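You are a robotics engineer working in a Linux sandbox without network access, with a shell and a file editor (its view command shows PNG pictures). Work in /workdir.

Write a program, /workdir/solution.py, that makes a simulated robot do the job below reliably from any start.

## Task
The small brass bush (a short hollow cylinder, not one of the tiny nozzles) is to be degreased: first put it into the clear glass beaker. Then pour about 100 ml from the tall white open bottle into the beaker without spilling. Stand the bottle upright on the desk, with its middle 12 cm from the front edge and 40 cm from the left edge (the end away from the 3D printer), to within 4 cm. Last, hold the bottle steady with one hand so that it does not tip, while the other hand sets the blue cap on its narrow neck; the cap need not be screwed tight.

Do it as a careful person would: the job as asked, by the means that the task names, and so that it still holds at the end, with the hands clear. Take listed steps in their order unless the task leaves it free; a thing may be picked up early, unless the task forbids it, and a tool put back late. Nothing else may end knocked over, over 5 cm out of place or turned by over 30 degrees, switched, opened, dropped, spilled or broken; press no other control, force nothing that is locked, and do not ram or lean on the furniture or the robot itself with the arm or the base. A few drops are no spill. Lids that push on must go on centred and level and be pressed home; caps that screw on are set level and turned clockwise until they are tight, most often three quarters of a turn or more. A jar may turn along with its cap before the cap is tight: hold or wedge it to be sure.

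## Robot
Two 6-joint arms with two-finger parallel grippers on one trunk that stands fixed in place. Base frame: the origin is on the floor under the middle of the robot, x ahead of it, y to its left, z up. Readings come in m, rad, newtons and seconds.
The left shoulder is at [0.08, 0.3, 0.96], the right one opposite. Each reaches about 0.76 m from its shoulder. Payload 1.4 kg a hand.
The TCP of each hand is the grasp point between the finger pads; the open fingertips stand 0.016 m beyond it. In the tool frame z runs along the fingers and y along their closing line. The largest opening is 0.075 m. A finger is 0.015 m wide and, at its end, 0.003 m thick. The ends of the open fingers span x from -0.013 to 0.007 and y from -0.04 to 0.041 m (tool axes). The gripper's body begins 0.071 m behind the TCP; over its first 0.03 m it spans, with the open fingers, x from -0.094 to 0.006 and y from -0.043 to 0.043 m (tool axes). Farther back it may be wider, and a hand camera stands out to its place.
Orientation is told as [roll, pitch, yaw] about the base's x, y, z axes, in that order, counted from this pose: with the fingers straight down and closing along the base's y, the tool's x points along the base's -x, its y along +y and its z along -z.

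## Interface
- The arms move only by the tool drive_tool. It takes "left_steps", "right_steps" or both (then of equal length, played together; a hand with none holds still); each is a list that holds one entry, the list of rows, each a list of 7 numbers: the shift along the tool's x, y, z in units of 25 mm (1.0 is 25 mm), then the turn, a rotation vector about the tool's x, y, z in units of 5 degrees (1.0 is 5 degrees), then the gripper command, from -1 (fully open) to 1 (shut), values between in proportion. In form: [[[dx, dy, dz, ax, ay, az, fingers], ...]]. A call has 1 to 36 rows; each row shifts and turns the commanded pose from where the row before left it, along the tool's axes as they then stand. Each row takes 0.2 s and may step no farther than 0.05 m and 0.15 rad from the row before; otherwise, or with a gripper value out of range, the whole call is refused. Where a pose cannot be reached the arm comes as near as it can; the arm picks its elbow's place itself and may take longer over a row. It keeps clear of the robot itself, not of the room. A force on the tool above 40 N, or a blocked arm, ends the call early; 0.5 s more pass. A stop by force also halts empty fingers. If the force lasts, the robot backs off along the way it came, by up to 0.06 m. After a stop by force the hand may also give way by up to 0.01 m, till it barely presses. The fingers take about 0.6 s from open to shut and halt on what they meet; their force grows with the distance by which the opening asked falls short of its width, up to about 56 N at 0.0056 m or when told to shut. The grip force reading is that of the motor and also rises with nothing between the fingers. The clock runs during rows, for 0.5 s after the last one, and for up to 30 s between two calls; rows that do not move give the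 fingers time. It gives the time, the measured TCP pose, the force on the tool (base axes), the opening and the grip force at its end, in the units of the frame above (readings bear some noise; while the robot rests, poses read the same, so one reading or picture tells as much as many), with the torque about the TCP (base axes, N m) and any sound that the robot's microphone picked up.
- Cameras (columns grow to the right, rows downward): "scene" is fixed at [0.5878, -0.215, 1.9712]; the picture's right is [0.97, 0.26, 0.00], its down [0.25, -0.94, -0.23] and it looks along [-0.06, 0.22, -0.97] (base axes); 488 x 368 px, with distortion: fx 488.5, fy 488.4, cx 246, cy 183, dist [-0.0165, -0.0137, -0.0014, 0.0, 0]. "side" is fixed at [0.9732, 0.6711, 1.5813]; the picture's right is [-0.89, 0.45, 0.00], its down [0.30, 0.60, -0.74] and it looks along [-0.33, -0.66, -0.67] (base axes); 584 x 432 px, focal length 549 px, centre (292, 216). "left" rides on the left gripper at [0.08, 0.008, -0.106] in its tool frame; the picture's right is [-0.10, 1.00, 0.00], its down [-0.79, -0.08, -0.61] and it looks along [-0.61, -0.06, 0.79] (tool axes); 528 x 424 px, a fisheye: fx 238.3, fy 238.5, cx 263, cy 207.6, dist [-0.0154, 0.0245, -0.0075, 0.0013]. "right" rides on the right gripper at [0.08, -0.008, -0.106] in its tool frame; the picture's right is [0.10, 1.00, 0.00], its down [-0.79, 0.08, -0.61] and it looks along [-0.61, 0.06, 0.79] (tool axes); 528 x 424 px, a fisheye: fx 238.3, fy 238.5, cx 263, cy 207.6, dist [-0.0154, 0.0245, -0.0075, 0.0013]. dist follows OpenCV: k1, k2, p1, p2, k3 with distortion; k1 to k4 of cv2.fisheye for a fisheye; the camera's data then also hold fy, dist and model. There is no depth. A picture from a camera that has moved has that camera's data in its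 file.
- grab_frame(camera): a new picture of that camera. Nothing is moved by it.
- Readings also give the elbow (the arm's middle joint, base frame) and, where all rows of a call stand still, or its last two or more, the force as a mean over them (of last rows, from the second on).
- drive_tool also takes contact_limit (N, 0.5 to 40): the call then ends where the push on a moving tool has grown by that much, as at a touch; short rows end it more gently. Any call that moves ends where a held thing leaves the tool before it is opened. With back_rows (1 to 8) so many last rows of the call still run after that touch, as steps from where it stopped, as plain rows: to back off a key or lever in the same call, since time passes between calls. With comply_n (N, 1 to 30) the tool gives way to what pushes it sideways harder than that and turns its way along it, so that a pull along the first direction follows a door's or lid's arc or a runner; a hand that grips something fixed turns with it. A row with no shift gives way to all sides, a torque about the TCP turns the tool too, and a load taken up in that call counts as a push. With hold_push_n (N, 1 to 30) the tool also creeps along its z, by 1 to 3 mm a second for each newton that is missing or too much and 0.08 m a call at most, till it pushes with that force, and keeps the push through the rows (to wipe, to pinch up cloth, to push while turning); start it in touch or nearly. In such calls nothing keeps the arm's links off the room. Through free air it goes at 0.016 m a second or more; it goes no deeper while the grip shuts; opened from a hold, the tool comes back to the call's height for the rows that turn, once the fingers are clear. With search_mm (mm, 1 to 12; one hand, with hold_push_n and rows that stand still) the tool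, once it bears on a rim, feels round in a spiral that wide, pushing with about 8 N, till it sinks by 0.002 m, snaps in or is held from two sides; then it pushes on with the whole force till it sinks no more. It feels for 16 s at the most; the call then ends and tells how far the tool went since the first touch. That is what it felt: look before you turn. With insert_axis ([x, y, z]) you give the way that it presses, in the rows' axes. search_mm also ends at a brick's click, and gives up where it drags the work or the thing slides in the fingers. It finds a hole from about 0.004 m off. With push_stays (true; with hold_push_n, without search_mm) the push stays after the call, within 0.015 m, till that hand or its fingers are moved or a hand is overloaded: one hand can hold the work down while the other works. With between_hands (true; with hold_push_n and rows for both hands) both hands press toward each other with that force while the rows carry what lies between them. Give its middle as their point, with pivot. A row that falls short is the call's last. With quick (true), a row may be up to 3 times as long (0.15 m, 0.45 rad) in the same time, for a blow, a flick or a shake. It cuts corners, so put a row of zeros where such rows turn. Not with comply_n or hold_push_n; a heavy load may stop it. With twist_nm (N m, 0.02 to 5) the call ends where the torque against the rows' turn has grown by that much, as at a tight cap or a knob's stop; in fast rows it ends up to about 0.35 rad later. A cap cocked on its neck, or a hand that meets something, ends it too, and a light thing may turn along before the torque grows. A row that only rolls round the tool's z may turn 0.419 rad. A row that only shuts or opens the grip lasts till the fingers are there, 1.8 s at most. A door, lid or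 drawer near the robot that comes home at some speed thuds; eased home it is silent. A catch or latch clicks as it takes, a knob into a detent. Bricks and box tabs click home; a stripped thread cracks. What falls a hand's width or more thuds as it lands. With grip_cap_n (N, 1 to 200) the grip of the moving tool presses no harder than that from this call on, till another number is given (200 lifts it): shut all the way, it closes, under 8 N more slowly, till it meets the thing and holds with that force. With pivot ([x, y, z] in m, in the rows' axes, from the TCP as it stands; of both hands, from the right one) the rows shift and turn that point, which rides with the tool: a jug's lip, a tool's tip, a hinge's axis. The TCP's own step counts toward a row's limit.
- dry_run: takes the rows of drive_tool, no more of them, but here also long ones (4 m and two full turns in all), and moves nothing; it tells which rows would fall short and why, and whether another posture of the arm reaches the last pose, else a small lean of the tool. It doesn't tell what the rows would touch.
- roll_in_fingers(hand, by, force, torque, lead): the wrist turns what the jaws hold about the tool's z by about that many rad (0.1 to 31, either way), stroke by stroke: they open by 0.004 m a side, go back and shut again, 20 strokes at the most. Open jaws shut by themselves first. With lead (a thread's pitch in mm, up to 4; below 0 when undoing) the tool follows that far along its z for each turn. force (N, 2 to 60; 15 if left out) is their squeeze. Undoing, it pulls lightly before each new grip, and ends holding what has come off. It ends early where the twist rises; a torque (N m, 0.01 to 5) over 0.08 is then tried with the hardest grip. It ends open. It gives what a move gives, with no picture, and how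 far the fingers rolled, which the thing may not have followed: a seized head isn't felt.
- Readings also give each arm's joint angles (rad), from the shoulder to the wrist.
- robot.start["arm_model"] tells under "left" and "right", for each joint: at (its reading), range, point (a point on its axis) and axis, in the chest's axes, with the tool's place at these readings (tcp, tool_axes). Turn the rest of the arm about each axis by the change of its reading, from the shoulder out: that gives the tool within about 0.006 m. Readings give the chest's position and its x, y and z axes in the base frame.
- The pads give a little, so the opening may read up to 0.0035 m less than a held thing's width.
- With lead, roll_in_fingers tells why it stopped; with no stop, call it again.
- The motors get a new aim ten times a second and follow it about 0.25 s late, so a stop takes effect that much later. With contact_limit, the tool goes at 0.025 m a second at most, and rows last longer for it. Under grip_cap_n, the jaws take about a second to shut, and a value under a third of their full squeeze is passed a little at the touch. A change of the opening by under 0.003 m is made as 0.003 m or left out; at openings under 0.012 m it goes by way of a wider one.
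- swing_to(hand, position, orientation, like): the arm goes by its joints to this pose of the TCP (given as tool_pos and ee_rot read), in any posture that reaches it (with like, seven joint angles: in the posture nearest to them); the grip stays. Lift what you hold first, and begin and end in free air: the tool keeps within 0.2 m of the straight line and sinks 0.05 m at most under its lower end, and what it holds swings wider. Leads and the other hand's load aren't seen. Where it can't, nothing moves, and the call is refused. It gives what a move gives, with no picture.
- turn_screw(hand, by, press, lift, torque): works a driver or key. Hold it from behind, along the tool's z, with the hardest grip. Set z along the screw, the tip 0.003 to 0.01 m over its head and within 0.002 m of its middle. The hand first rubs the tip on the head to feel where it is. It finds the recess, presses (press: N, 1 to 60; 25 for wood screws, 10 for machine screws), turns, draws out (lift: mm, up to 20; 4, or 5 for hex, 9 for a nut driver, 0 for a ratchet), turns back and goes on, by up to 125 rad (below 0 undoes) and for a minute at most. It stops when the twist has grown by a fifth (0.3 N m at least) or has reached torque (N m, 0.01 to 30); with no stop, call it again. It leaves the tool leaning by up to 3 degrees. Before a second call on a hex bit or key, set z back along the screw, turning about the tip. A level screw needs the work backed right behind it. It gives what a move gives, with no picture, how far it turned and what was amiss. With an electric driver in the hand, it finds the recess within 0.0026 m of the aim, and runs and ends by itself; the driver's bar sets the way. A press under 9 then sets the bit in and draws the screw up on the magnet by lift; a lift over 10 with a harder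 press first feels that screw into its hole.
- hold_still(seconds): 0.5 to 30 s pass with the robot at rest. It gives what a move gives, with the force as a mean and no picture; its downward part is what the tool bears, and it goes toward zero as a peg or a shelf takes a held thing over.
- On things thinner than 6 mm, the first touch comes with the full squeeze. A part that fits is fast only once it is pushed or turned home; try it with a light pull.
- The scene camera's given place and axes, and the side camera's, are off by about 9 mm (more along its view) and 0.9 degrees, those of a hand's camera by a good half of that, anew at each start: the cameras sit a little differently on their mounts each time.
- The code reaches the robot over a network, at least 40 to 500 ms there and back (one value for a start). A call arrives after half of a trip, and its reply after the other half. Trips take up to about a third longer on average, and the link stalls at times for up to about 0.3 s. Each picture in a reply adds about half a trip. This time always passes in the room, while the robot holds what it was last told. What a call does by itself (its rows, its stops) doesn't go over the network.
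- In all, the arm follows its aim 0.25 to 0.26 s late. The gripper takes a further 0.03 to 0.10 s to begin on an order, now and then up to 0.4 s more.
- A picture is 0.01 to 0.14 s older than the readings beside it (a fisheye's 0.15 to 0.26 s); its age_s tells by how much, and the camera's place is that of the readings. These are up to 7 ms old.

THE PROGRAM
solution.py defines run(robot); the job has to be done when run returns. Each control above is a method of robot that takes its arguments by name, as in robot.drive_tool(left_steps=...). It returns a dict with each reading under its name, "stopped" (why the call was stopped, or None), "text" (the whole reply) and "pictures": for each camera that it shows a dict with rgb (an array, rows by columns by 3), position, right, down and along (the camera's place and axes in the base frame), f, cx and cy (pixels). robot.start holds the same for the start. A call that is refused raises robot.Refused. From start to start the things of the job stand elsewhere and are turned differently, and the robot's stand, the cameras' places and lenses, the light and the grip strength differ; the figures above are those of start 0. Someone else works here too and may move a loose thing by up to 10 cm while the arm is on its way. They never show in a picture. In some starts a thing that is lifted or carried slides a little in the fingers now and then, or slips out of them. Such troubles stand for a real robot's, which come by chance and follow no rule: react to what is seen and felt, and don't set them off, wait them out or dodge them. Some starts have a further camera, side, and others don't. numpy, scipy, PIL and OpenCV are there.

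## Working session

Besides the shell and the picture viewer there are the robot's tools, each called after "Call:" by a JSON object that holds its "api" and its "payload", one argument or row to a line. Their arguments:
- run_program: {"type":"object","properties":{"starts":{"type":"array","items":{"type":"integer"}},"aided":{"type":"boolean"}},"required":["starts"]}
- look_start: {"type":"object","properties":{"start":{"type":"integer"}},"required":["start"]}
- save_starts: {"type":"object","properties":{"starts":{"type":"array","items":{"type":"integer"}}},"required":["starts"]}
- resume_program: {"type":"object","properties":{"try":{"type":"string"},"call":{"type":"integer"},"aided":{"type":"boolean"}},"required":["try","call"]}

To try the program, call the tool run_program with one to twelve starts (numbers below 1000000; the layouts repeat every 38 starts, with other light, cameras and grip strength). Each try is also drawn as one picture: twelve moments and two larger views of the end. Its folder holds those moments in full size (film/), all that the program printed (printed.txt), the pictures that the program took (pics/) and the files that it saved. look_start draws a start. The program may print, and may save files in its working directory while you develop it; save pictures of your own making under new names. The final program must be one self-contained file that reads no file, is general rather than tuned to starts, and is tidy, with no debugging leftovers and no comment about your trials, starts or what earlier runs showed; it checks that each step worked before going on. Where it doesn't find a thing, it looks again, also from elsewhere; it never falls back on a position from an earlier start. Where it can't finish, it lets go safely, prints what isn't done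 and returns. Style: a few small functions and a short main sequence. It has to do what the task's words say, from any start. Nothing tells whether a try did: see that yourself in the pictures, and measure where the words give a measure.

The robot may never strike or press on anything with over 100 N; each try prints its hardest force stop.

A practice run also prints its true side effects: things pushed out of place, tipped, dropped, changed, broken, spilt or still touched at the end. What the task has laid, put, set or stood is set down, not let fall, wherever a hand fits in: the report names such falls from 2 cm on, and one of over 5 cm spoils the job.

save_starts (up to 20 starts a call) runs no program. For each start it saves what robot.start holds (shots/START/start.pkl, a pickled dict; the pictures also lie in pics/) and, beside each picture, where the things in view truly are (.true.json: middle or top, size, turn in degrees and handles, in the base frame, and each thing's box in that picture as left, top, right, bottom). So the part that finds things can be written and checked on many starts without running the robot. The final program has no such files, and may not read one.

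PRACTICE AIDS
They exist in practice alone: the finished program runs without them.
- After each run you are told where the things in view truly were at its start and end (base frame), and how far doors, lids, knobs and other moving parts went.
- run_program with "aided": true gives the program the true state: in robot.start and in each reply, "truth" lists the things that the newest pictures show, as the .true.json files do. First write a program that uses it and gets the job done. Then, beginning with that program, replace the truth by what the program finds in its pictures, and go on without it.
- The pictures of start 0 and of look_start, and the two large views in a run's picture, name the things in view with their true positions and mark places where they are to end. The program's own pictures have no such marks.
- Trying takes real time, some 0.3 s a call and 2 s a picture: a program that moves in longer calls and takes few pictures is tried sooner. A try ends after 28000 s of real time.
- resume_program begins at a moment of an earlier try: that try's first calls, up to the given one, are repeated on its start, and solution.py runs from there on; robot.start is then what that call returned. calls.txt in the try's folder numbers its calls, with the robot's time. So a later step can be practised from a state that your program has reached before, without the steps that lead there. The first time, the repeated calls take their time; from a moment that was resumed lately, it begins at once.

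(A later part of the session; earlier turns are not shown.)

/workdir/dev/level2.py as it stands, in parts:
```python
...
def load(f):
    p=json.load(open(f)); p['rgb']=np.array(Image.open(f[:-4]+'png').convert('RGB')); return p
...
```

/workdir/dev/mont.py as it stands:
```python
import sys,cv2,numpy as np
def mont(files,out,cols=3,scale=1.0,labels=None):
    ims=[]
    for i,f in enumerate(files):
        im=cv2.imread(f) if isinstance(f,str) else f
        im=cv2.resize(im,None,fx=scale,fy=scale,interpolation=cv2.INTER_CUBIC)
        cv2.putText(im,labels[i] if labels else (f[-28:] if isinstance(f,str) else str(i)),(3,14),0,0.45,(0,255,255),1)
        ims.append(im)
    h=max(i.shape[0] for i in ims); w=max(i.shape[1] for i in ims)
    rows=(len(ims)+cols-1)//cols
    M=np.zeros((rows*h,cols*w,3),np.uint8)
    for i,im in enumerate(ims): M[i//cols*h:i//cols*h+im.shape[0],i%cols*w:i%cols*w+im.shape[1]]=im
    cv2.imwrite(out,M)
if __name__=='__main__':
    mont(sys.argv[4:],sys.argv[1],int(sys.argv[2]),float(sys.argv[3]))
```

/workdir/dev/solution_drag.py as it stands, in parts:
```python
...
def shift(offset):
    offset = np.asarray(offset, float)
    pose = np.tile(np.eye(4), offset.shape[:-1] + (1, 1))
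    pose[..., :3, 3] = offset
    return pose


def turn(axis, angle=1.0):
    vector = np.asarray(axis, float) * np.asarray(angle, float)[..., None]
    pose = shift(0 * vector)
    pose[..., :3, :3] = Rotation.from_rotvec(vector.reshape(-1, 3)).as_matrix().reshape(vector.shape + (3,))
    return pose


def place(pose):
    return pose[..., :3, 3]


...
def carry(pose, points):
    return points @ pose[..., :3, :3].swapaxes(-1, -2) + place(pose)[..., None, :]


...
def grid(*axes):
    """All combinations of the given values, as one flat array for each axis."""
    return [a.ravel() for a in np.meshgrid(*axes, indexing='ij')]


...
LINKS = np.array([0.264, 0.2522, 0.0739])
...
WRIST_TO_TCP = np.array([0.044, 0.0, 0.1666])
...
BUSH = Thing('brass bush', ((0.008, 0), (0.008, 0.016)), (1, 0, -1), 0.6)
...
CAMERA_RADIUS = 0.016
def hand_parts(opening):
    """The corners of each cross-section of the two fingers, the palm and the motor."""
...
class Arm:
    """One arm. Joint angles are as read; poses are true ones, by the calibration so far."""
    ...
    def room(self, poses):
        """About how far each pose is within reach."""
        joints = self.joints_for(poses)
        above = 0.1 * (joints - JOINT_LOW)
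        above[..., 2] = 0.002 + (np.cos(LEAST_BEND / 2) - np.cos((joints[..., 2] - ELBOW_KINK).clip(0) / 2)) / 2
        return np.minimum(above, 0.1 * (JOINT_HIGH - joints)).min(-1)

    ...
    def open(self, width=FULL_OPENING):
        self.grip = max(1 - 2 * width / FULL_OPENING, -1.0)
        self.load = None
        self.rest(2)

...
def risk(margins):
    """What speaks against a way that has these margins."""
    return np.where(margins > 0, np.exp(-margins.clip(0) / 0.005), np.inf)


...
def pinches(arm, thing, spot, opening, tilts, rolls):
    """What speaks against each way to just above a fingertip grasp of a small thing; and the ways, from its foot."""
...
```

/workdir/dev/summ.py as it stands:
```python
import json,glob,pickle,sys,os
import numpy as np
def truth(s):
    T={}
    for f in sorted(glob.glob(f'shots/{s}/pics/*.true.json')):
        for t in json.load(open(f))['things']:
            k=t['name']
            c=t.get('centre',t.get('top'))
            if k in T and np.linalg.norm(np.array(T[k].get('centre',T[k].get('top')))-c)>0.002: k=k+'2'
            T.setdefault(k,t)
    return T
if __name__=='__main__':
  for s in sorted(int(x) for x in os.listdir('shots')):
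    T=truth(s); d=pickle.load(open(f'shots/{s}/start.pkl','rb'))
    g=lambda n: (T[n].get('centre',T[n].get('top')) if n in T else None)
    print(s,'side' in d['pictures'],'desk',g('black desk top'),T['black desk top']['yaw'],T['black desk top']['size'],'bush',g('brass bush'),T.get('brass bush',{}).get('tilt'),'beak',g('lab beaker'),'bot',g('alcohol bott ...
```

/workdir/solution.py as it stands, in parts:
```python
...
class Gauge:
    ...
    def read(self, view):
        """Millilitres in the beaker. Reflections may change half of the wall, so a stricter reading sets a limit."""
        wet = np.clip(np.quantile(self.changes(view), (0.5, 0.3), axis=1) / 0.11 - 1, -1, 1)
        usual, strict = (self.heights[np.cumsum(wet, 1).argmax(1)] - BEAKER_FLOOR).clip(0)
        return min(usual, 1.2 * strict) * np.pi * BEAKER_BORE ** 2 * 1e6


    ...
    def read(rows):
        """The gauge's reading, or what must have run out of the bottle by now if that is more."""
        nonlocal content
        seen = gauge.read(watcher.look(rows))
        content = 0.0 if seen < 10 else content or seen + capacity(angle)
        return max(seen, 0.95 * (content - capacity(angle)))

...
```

View /workdir/runs/037_start287762/film.png

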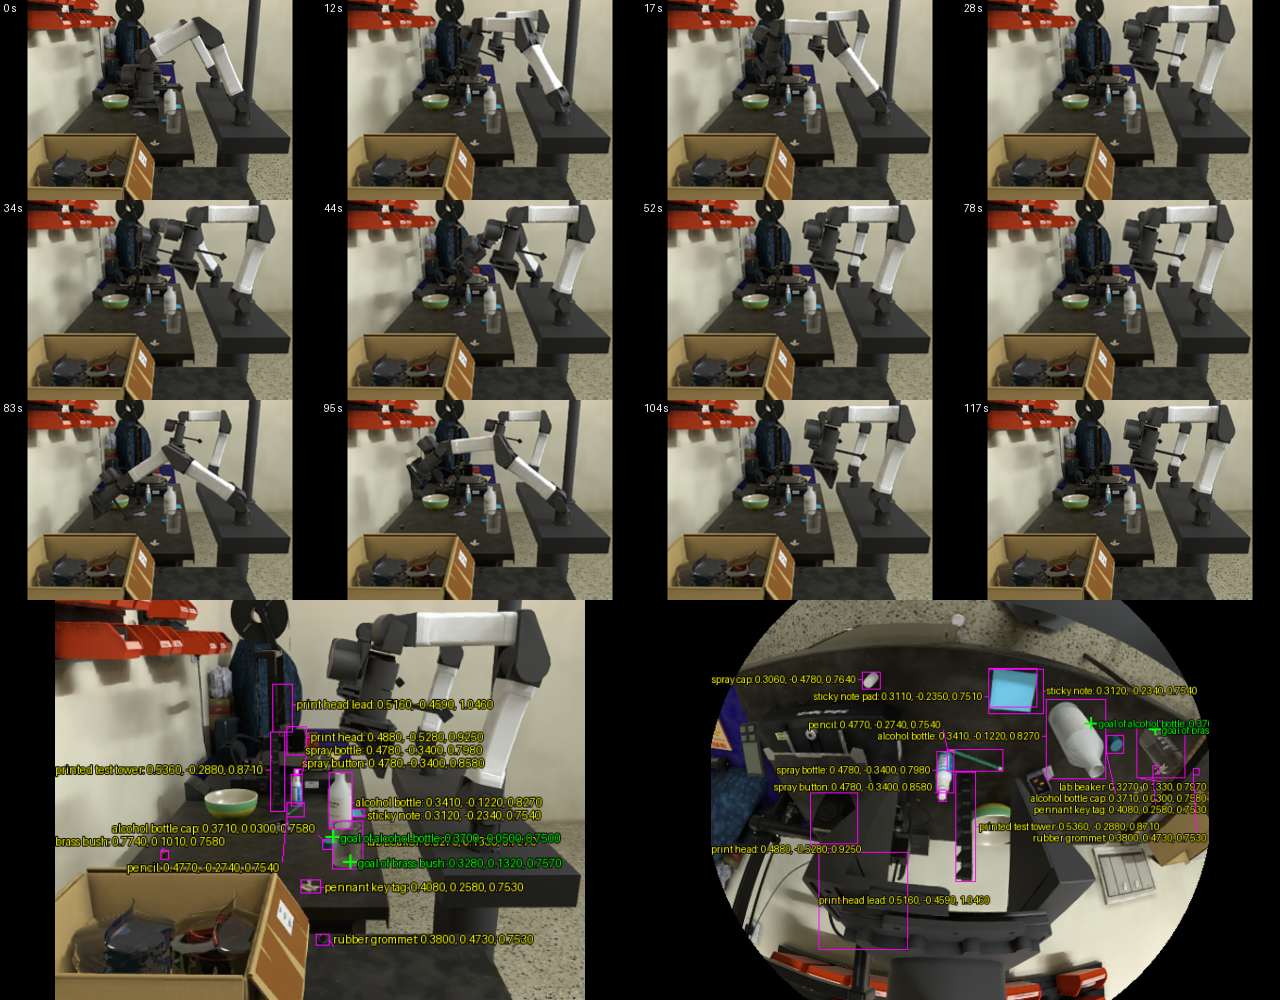

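```bash
cd /workdir; cat > dev/t73.py <<'E'
from off import *
st=pickle.load(open('shots/26/start.pkl','rb')); R=type('R',(),{'start':st}); arm=Arm(R,'left')
for d in np.arange(.70,.76,.005):
    spot=np.array([.06+d*.963,.3-d*.269,.75]); o=[]
    for opening, tilts, rolls in ((0.04, (40, 45, 48, 50, 52, 54, 56, 58), (0,)),(0.03, np.arange(52, 63), (-30, -20, 20, 30, 35))):
        f,w=pinches(arm,BUSH,spot,opening,tilts,rolls); r=arm.room(shift(spot)@w).min(-1) if len(f) else np.zeros(0)
        o.append('%.2f'%(f+risk(r)).min() if len(f) else '-')
    print('%.3f'%d,o)
for b in ((.774,.101),(.768,.221),(.754,.148),(.739,.052)): print(b,'%.3f'%np.hypot(b[0]-.06,b[1]-.3))
# geometric limit: farthest fingertip at height h above the desk, all of the hand above the desk
for bend in (.3,0):
  for h in (.002,.008,.016):
    best=[]
    for roll in (0,30,45,60,90,110):
      for sg in (1,-1):
        pitch,w5=grid(radians(np.arange(90,150,1.)),radians(np.arange(-40,41,4.)))
        tool=turn(Y,pitch)@turn(X,w5)@turn(Z,radians(roll*sg))@shift(WRIST_TO_TCP)
        pts=np.concatenate([p.reshape(-1,3) for p in hand_parts(.0)]); P=carry(tool,pts); cam=place(tool@arm.mount)[:,2]-CAMERA_RADIUS
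        tip=carry(tool,np.array([[.006,0,.016]]))[:,0]; low=np.minimum(P[...,2].min(-1),cam); ok=low>tip[:,2]-h+.0
        up=.75+h-tip[:,2]-LINKS[2]*np.cos(pitch)-.96; L=np.sqrt(LINKS[0]**2+LINKS[1]**2+2*LINKS[0]*LINKS[1]*np.cos(bend))
        r=np.hypot(.02+np.sqrt(L*L-up*up)+LINKS[2]*np.sin(pitch)+tip[:,0],tip[:,1]); r[~ok]=0
        best.append('%d:%.3f'%(roll*sg,r.max()))
    print(bend,h,' '.join(best))
E
python3 dev/t73.py; grep -n "drag" dev/solution_drag.py | head; for r in runs/024_* runs/025_*; do echo $r $(grep -h "TRUE MOVE\|reach\|TROUBLE" $r/dbg.txt | cut -c1-60 | head -4 | tr '\n' '|'); done
```

```text
0.700 ['0.21', '0.21']
0.705 ['0.42', '0.33']
0.710 ['0.60', '0.51']
0.715 ['0.97', '0.60']
0.720 ['1.71', '0.84']
0.725 ['2.72', '1.16']
0.730 ['inf', '1.53']
0.735 ['inf', '2.26']
0.740 ['inf', 'inf']
0.745 ['-', 'inf']
0.750 ['-', 'inf']
0.755 ['-', 'inf']
0.760 ['-', '-']
(0.774, 0.101) 0.741
(0.768, 0.221) 0.712
(0.754, 0.148) 0.710
(0.739, 0.052) 0.723
0.3 0.002 0:0.705 0:0.705 30:0.723 -30:0.714 45:0.739 -45:0.729 60:0.741 -60:0.737 90:0.703 -90:0.703 110:0.702 -110:0.702
0.3 0.008 0:0.712 0:0.712 30:0.731 -30:0.722 45:0.745 -45:0.736 60:0.757 -60:0.750 90:0.758 -90:0.758 110:0.751 -110:0.751
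0.3 0.016 0:0.721 0:0.721 30:0.739 -30:0.732 45:0.753 -45:0.744 60:0.765 -60:0.758 90:0.766 -90:0.766 110:0.758 -110:0.758
0 0.002 0:0.711 0:0.711 30:0.729 -30:0.720 45:0.745 -45:0.735 60:0.747 -60:0.742 90:0.709 -90:0.709 110:0.708 -110:0.708
0 0.008 0:0.717 0:0.717 30:0.737 -30:0.728 45:0.751 -45:0.742 60:0.763 -60:0.756 90:0.764 -90:0.764 110:0.757 -110:0.757
0 0.016 0:0.727 0:0.727 30:0.745 -30:0.738 45:0.759 -45:0.750 60:0.770 -60:0.764 90:0.772 -90:0.772 110:0.764 -110:0.764
1130:def plan_drag(scene):
1142:    DBG('  plan_drag', [(round(f, 2), a.name, w is not None and np.degrees(Rotation.from_matrix(w[-1][:3, :3]).as_euler('ZYZ') * [1, -1, 1] + [0, np.pi, 0]).round()) for f, w, a in options])
1150:    way, arm = plan_drag(scene)
1157:        DBG('  drag', (1e3 * place(arm.pose - touch)).round(1))
runs/024_start129 TRUE MOVE brass bush [-22 2 0] [0.735 0.227 0.758] 90|
runs/024_start177 TRUE MOVE brass bush [-22 -56 0] [0.748 0.118 0.758] 0|SETBACK the brass bush is not reached| TRUE MOVE brass bush [-9 -4 0] [0.739 0.114 0.758] 0| TRUE MOVE brass bush [-7 -7 0] [0.732 0.107 0.758] 0|
runs/024_start182 TRUE MOVE brass bush [-34 11 0] [0.719 0.12 0.758] 90|
runs/024_start187 TRUE MOVE brass bush [67 1 0] [0.769 0.039 0.758] 0|SETBACK the brass bush is not reached|TROUBLE the bush is out of reach|
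runs/024_start206 TRUE MOVE brass bush [-7 8 0] [0.71 -0.024 0.758] 90| TRUE MOVE brass bush [7 23 0] [0.715 -0.001 0.758] 90| TRUE MOVE brass bush [1 11 0] [0.716 0.01 0.758] 90|TROUBLE the brass bush is not where it was|
runs/024_start73 TRUE MOVE brass bush [22 68 0] [0.724 0.106 0.758] 0|SETBACK the brass bush is not reached|TROUBLE the bush is out of reach|
runs/025_start152
runs/025_start51
runs/025_start63 TRUE MOVE brass bush [-43 15 0] [0.726 0.189 0.758] 0|
runs/025_start68 TRUE MOVE brass bush [93 3 0] [0.846 0.112 0.758] 0|SETBACK the brass bush is not reached|TROUBLE the bush is out of reach|
```

```bash
cd /workdir; sed -n 1108,1172p dev/solution_drag.py; grep -n "^def\|^class" dev/src/28_plan.py; sed -n '/^def risk/,/^def best_of/p;/def margins/,/def sight_gaps/p' dev/src/28_plan.py; for r in 024_start129 024_start182 025_start63 024_start206; do echo $r; sh dev/sh.sh $r 2>/dev/null| grep -i "drag\|TRUE\|grasped\|setback\|trouble\|inside" | head -12 | cut -c1-150; done
```

```text
    raise Setback(f'the {thing.name} does not stay in the fingers')


# ---------------------------------------------------------------- the bush

def plan_bush(scene):
    """The arm, the opening and the way to grasp the bush. A rolled hand reaches farther."""
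    spot, options = scene.spots[BUSH], []
    for arm in scene.free_arms():
        later = min(plan_drop(scene, arm)[0], 3)
        for opening, tilts, rolls in ((0.04, (0, 15, 30, 40, 45, 48, 50, 52, 54, 56, 58), (0,)),
                                      (0.03, np.arange(52, 72, 2), (-40, -30, -20, 20, 30, 40))):
            faults, ways = pinches(arm, BUSH, spot, opening, tilts, rolls)
            faults += risk(scene.space(arm, [BUSH]).margins(shift(spot) @ ways, Hand(opening)))
            options.append(best_of(faults + later, ways) + (arm, opening))
            if (faults < 0.2).any():
                break
    fault, way, arm, opening = choose(options, 'the bush is out of reach')
    DBG('  plan_bush', round(fault, 2), arm.name, opening, 'yaw,tilt,roll', np.degrees(Rotation.from_matrix(way[-1][:3, :3]).as_euler('ZYZ') * [1, -1, 1] + [0, np.pi, 0]).round(), 'z', place(way[-1])[2].round(4), 'elbow', np.degrees(arm.joints_for(shift(spot) @ way)[:, 2]).round())
    return arm, opening, way


def plan_drag(scene):
    """The way on which shut fingers come down on the bush's top and draw it back, from its foot; and the arm."""
    spot, options = scene.spots[BUSH], []
    yaw, tilt, roll, short = grid(radians(np.arange(-40, 41, 10)), radians(np.arange(51, 79, 3)),
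                                  radians(np.arange(-45, 46, 15)), (-0.002, 0.001, 0.004))
    for arm in scene.free_arms():
        touch = (turn(Z, yaw) @ shift(BUSH.height * Z - np.outer(short, X))
                 @ pointing(0, tilt) @ turn(Z, roll) @ shift(-FINGERTIP * [1, 0, 1]))
        stops = shift([(-0.04, 0, 0.05), (-0.01, 0, 0.018), (0, 0, 0.003), (-0.04, 0, 0)])
        ways = turn(Z, arm.azimuth(spot)) @ stops @ touch[:, None]
        faults = risk(scene.space(arm, [BUSH]).margins(shift(spot) @ ways, Hand(0))) + 50 * short + 0.1 * roll ** 2
        options.append(best_of(faults, ways) + (arm,))
    DBG('  plan_drag', [(round(f, 2), a.name, w is not None and np.degrees(Rotation.from_matrix(w[-1][:3, :3]).as_euler('ZYZ') * [1, -1, 1] + [0, np.pi, 0]).round()) for f, w, a in options])
    return choose(options, 'the bush is out of reach')[1:]


def take_bush(scene):
    """Picks up the bush. Where it lies too far off for that, a fingertip draws it nearer first."""
    with suppress(NoWay):
        return pick_up(scene, BUSH, plan_bush, 20)
    way, arm = plan_drag(scene)
    arm.open(0)
    foot = close_in(scene, arm, BUSH, way[:-1])
    touch, drawn = shift(foot) @ way[-2:]
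    arm.land(touch)
    for pose in line(touch, drawn, 0.008):
        arm.press(pose, 0)
        DBG('  drag', (1e3 * place(arm.pose - touch)).round(1))
    scene.spots[BUSH] = on_desk(foot + place(arm.pose - touch))
    arm.glide(shift(0.04 * Z) @ arm.pose)
    raise Setback('the bush had to be drawn nearer')


def plan_drop(scene, arm):
    """What speaks against the way that takes the bush deepest into the beaker; and that way, from the beaker's foot."""
    spot = scene.spots[BEAKER]
    held = PAD if arm.load is None else place(arm.hold @ shift(Z * BUSH.height / 2))
    yaw, tilt, ahead = grid(radians(np.arange(-60, 61, 15)), radians(np.arange(0, 95, 5)), np.arange(-0.016, 0.017, 0.004))
    steep = np.minimum(tilt, radians(40))           # from a flat hand the beaker would be seen before the light wall
    poses, lookouts = (turn(Z, yaw + arm.azimuth(spot)) @ shift(np.outer(ahead - 0.36 * (np.sin(tilt) - np.sin(t)), X))
                       @ pointing(0, t) @ shift(-held) for t in (tilt, steep))
    fingers = hand_points(0.026, 0.005)
    points = carry(poses, fingers[fingers[:, 2] > -0.035])
5:def box(low, high):
10:def post(x, y, radius, height, foot=0.0):
30:def block_distance(points, block):
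36:def between(a, b, spacing):
42:def hand_points(opening, spacing):
53:def thing_points(thing):
59:def arm_balls(arm, joints, hand):
74:def risk(margins):
79:def best_of(faults, ways):
84:def choose(options, complaint):
92:class Space:
def risk(margins):
    """What speaks against a way that has these margins."""
    return np.where(margins > 0, np.exp(-margins.clip(0) / 0.005), np.inf)


def best_of(faults, ways):
    def margins(self, ways, hand):
        """For each row of poses, the least gap or spare reach; 0.025 and more count as plenty."""
        margins = np.minimum(self.arm.room(ways).min(-1), 0.025 - self.whim * self.chance.random(len(ways)))
        for part in np.array_split(np.flatnonzero(margins > 0), len(ways) // 100 + 1):
            if len(part):
                gaps = self.gaps(self.arm.joints_for(ways[part]), hand, landing=True)
                margins[part] = np.minimum(margins[part], gaps.min(-1))
        return margins

    def vias(self, poses, offsets):
        """Joint angles with a bent elbow near these poses, which are offset in x, y, z, yaw and tilt."""
        poses = shift(offsets[..., :3] + place(poses)) @ turn(Z, offsets[..., 3]) @ shift(-place(poses)) @ poses
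        tools = skeleton(self.arm.base, self.arm.joints_for(poses @ turn(Y, offsets[..., 4])))[1]
        return solve_joints(self.arm.base, tools, least_bend=0.5).clip(JOINT_LOW, JOINT_HIGH)

    def route(self, goal, hand):
        """Joint angles of a short way to the goal with clearance, by two random via points; or None."""
        arm = self.arm
        ends = np.array([arm.joints, arm.joints_for(goal)])
        end_poses = arm_model(arm.base, ends, arm.errors)[1]
        end_gaps = self.gaps(ends, hand)
        offsets, spread = np.zeros((1, 2, 5)), np.array([0.08, 0.08, 0.08, 0.3, 0.2])
        for attempt in range(7):
            vias = self.vias(end_poses, offsets) if attempt else ends[None]
            knots = np.stack(np.broadcast_arrays(ends[0], vias[:, 0], vias[:, 1], ends[1]), 1)
            ways = np.hstack([np.linspace(knots[:, i], knots[:, i + 1], n, axis=1) for i, n in enumerate((8, 18, 8))])
            track = place(arm_model(arm.base, ways, arm.errors)[1])
            from_ends = (norm(track[:, :, None] - place(end_poses), axis=-1) - 0.02).clip(0)
            wanted = (end_gaps + 0.4 * from_ends).min(-1).clip(None, 0.03)
            lack = ((wanted - self.gaps(ways, hand)) / (wanted.clip(0) + 0.005)).max(1).clip(0.1)
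            length = (norm(np.diff(track, axis=1), axis=-1) + 0.1 * abs(np.diff(ways, axis=1)).max(-1)).sum(1)
            best = np.argmin(length + 1.5 * lack)
            if lack[best] < 0.2 and attempt != 1:
                break
            guess = offsets[best] if attempt else np.array([-0.02, 0, 0.06, 0, 0])
            offsets = np.r_[offsets[best, None], guess + spread * 0.8 ** attempt * self.chance.normal(size=(50, 2, 5))]
        return knots[best, 1:] if lack[best] < 0.6 else None
024_start129
 plan_drag [(np.float64(-0.06), 'left', array([-16, 57, 30])), (np.float64(inf), 'right', array([-3, 51, -45]))]
 drag [-2.2 0.7 -3.4]
 drag [-12.9 2.1 -2.9]
 drag [-20.9 2.3 -2.8]
 drag [-26.2 2.5 -4]
 drag [-39.8 3.6 -15.6]
 drag [-41.1 4.1 -16.1]
SETBACK the bush had to be drawn nearer
 TRUE MOVE brass bush [-22 2 0] [0.735 0.227 0.758] 90
SETBACK the brass bush is not where it was
 grasped 0.015
 inside [-3.7 1.1 -2.5]
024_start182
 plan_drag [(np.float64(0.05), 'left', array([-5, 63, -45])), (np.float64(inf), 'right', array([-10, 51, -45]))]
 drag [-2.7 0.1 -3.5]
 drag [-12.1 4.1 -2.9]
 drag [-19.4 5.7 -2.7]
 drag [-25.6 7.3 -2.5]
 drag [-32.5 9.3 -2.6]
 drag [-40.3 11.1 -5.4]
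SETBACK the bush had to be drawn nearer
 TRUE MOVE brass bush [-34 11 0] [0.719 0.12 0.758] 90
 grasped 0.015
 inside [-0.8 0.8 1.1]
#18l@125  bush_inside 0.079
025_start63
 drag [-3.5 1.8 -3]
 drag [-20.7 1.9 -14.6]
 drag [-24.2 4.2 -18.9]
 drag [-29.2 4.8 -18.7]
 drag [-36.6 5.8 -19]
 drag [-44.3 8.1 -19.4]
SETBACK the bush had to be drawn nearer
SETBACK the brass bush is not where it was
 drag [-2 1.2 -3.9]
 drag [-22.3 3.5 -18.2]
 drag [-23.7 2.4 -19.3]
 drag [-28.1 5 -19.6]
024_start206
 plan_drag [(np.float64(0.01), 'left', array([-27, 66, 45])), (np.float64(0.06), 'right', array([22, 60, 30]))]
 drag [-1.3 -0.7 -2]
 drag [-12.1 6.9 -2]
 drag [-21.8 12.4 -14.4]
 drag [-24.1 12.6 -13.9]
 drag [-28.9 14.9 -11.6]
 drag [-35.4 17.8 -11.8]
SETBACK the bush had to be drawn nearer
 TRUE MOVE brass bush [-7 8 0] [0.71 -0.024 0.758] 90
 grasped 0.0
SETBACK the brass bush does not stay in the fingers
 grasped 0.0
```

```bash
cd /workdir && cmp solution.py dev/final_v3.py && echo same && wc -l solution.py && python3 -c "import ast;ast.parse(open('solution.py').read());print('parses')" && grep -nE "open\(|pickle|truth|imwrite|\.save\(|start ?[0-9]|trial" solution.py | head; ls; sed -n 1,60p dev/level2.py; sed -n 1,80p dev/level4.py
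```

```text
same
1736 solution.py
parses
652:    def open(self, width=FULL_OPENING):
1014:                    arm.open()
1045:            arm.open(width)
1127:    arm.open(opening)
1140:    arm.open(opening)
1165:    arm.open()
1172:    arm.open()
1270:        arm.open(0.026)
1447:    watcher.open()
1496:            arm.open(arm.opening + 0.03)
__pycache__
dev
errs.pkl
pics
runs
shots
solution.py
start0
v
# python3 dev/level2.py RUN.. : unwraps the beaker's wall (angle x height) before/after the pour -> v/unw.pkl
from off import *
import json
from PIL import Image
def load(f):
    p=json.load(open(f)); p['rgb']=np.array(Image.open(f[:-4]+'png').convert('RGB')); return p
out={}
for d in sorted(sum((glob.glob('runs/%s_*'%r) for r in sys.argv[1:]),[])):
    s=int(d.split('start')[1]); F=[f for f in sorted(glob.glob(d+'/pics/*.json')) if 'left' in f or 'right' in f]; J=[json.load(open(f)) for f in F]
    said=[l for l in open(d+'/printed.txt') if 'Poured' in l]
    if not said: continue
    best=(0,0,0)
    for i in range(len(F)):
        same=[k for k in range(i,len(F)) if norm(np.subtract(J[k]['position'],J[i]['position']))<.0025 and F[k][-9:]==F[i][-9:] and k-i<45]
        if len(same)>best[0]: best=(len(same),same)
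    same=best[1]; h='left' if 'left' in F[same[0]] else 'right'; st=pickle.load(open(f'shots/{s%38}/start.pkl','rb')); arm=FakeArm(h,st)
    V=[View(arm,load(F[k]),.075) for k in same]; v1=V[-1]
    C=v1.camera; C2=shift(place(C))@turn(manh(v1))@shift(-place(C))@C
    class W(View): camera=C2
    for v in V: v.__class__=W
    foot=tfoot(s,BEAKER); sc=0; fits=[]
    gx,gy,gz=grid(np.arange(-.05,.051,.005),np.arange(-.05,.051,.005),np.arange(-.04,.041,.005)); feet=foot+np.c_[gx,gy,gz]
    scs=np.concatenate([match([V[4]],BEAKER,shift(p),3) for p in np.array_split(feet,4)]); sc=scs.max()
    for f in feet[np.argsort(-scs)[:25:3]]: fits.append(measure(V[3:7],BEAKER,shift(f),.02,.03,spans=(8,5,3,2)))
    pose,_,share=max(fits,key=lambda f:f[2])
    out[d[5:]]=dict(said=float(said[0].split()[2]),C=C2,pose=pose,share=share,rgb=[np.uint8(v.rgb.clip(0,255)) for v in V],raw=[F[k] for k in same],lens=(v1.focal,v1.centre,v1.lens))
    print(d[5:],len(same),round(sc,2),round(share,2),said[0].split()[2])
pickle.dump(out,open('v/unw.pkl','wb'))
# level of the surface from its near and far edge (difference to the empty beaker)
from level3 import *
hs=np.arange(.02,.05,.0001); T=[]; rows=[]
for k,e in D.items():
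    b,a=raw(e,[-1]),raw(e,range(2,6)); d=np.log(b+6)-np.log(a+6); d=cv2.GaussianBlur(d,(0,0),.5); res=[]
    for angs in (np.linspace(-.9,.9,90),np.pi+np.linspace(-.9,.9,90)):
        u=unwrap(e,d,.032,angs,hs); g=norm(u[12:]-u[:-12],axis=-1); prof=np.median(g,1); res.append(1e3*hs[6:-6][prof.argmax()])
    rows.append((k,e['said'],*res,e['share']))
ref=[r for r in rows if r[0].startswith('031')][0]
for k,said,n,f,sh in rows: print('%-16s said %3d near %.1f far %.1f -> %3.0f %3.0f  fit %.2f'%(k,said,n,f,104+(n-ref[2])*3.3,104+(f-ref[3])*3.3,sh))
```

```bash
cd /workdir && time python3 dev/level2.py 031 037 2>&1 | tail -30; cd dev && python3 level4.py 2>&1 | tail -30; cat t72.py
```

```text
031_start153 21 0.77 0.78 100
037_start176321 22 0.77 0.81 104
037_start248229 23 0.87 0.79 97
037_start288099 24 0.85 0.86 105
037_start333418 22 0.82 0.87 102
037_start364584 20 0.78 0.74 97
037_start404935 23 0.84 0.82 104
037_start441426 20 0.71 0.72 94
037_start57813 19 0.83 0.82 100
037_start961020 22 0.77 0.79 104
037_start963930 20 0.68 0.66 103
037_start987473 21 0.85 0.81 106
031_start153     said 100 near 33.4 far 34.1 -> 104 104  fit 0.78
037_start176321  said 104 near 32.6 far 34.0 -> 101 104  fit 0.81
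037_start248229  said  97 near 28.5 far 32.3 ->  88  98  fit 0.79
037_start288099  said 105 near 31.9 far 32.5 ->  99  99  fit 0.86
037_start333418  said 102 near 33.8 far 34.1 -> 105 104  fit 0.87
037_start364584  said  97 near 30.2 far 32.2 ->  93  98  fit 0.74
037_start404935  said 104 near 32.0 far 34.7 ->  99 106  fit 0.82
037_start441426  said  94 near 30.4 far 27.5 ->  94  82  fit 0.72
037_start57813   said 100 near 33.1 far 34.6 -> 103 106  fit 0.82
037_start961020  said 104 near 33.9 far 33.5 -> 106 102  fit 0.79
037_start963930  said 103 near 28.7 far 31.8 ->  88  96  fit 0.66
037_start987473  said 106 near 33.6 far 34.2 -> 105 104  fit 0.81
from level3 import *
T=[]
for k in sys.argv[1:]:
    e=D[k]; V=[]
    for i in range(len(e['raw'])):
        v=view(e); v.rgb=cv2.GaussianBlur(raw(e,[i]),(0,0),.6); v.logs=np.log(v.rgb+6); V.append(v)
    g=Gauge(V[2],place(e['pose'])); out=[]
    for v in V[3:]:
        wet=np.clip(np.quantile(g.changes(v),(.5,.3),axis=1)/.11-1,-1,1); out.append('%d/%d'%tuple((g.heights[np.cumsum(wet,1).argmax(1)]-BEAKER_FLOOR).clip(0)*np.pi*BEAKER_BORE**2*1e6))
    print(k,' '.join(out))
    hs=np.arange(.1,-.012,-.00025); b,a=raw(e,[-1]),raw(e,range(2,6)); row=[]
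    for angs in (np.linspace(-1.3,1.3,100),np.pi+np.linspace(-1.3,1.3,100)):
        u=unwrap(e,b,.0335,angs,hs); u=gam((u-np.percentile(u,2))/np.ptp(np.percentile(u,[2,99]))*255,.8)
        d=np.clip(110+260*unwrap(e,np.log((b+6)/(a+6)).astype(np.float32),.0335,angs,hs),0,255).astype(np.uint8)[...,::-1].copy()
        row+=[u,d]
    t=np.hstack(row)
    for mm in range(0,100,10): y=int((.1-mm/1e3)/.00025); cv2.line(t,(0,y),(10,y),(0,0,255)); cv2.line(t,(195,y),(205,y),(0,0,255)); cv2.putText(t,str(mm),(12,y+4),0,.35,(0,255,255))
    cv2.putText(t,'%s %d'%(k[9:],e['said']),(40,14),0,.5,(0,255,0)); T.append(t)
T+=[0*T[0]]*(-len(T)%3); cv2.imwrite('v/a.png',np.vstack([np.hstack(T[i:i+3]) for i in range(0,len(T),3)]))
real	0m39.886s
user	0m38.938s
sys	0m0.753s
```

```bash
cd /workdir/dev && python3 t72.py 031_start153 037_start441426 037_start248229 037_start963930 037_start364584 037_start333418; cd ..; ls -la v/a.png dev/v/a.png 2>/dev/null; cat runs/037_start287762/printed.txt
```

```text
031_start153 0/0 0/0 0/0 0/0 0/0 0/0 0/0 0/0 0/0 0/0 7/1 39/33 44/43 66/63 81/78 94/93 105/104 106/105
037_start441426 0/0 0/0 0/0 0/0 0/0 0/0 0/0 0/0 0/0 0/0 14/14 35/31 44/43 65/61 74/71 89/87 95/93
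037_start248229 0/0 0/0 0/0 0/0 0/0 0/0 0/0 0/0 0/0 0/0 0/0 16/14 32/29 52/49 66/64 73/71 86/81 89/82 98/96 96/89
037_start963930 0/0 0/0 0/0 0/0 0/0 0/0 0/0 0/0 0/0 0/0 28/19 40/39 59/57 76/73 89/88 102/100 107/105
037_start364584 0/0 0/0 0/0 0/0 0/0 0/0 0/0 0/0 0/0 0/0 7/5 23/23 38/35 55/52 68/67 85/83 97/96
037_start333418 0/0 0/0 0/0 0/0 0/0 0/0 0/0 0/0 0/0 0/0 0/0 14/7 29/28 57/54 71/69 84/80 88/84 104/104 105/104
-rw-r--r-- 1 agent agent 2040029 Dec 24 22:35 v/a.png
Setback: the brass bush is not reached.
Setback: the brass bush is not where it was.
Stopped: the bush is out of reach. Not done: put the bush into the beaker; pour 100 ml into the beaker; stand the bottle at its place; set the cap on the bottle.
```

View /workdir/v/a.png

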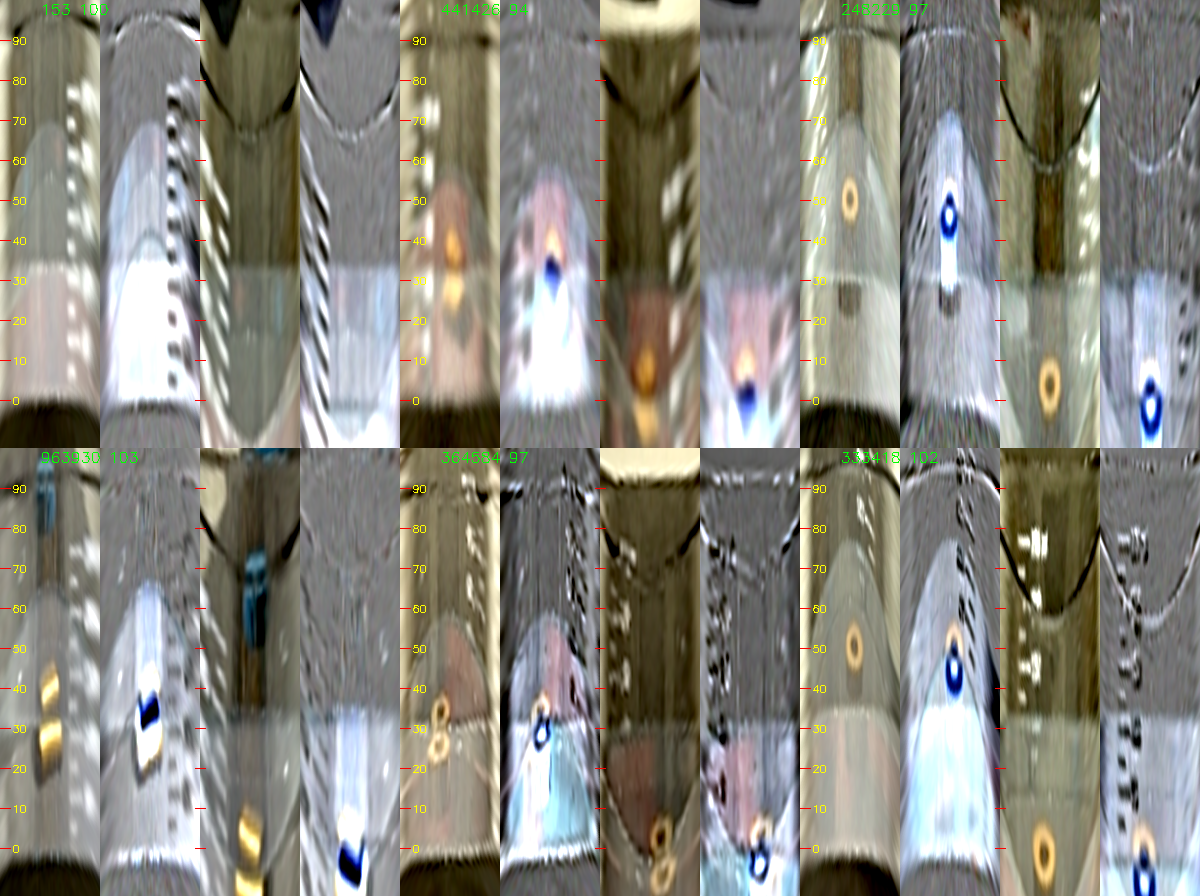

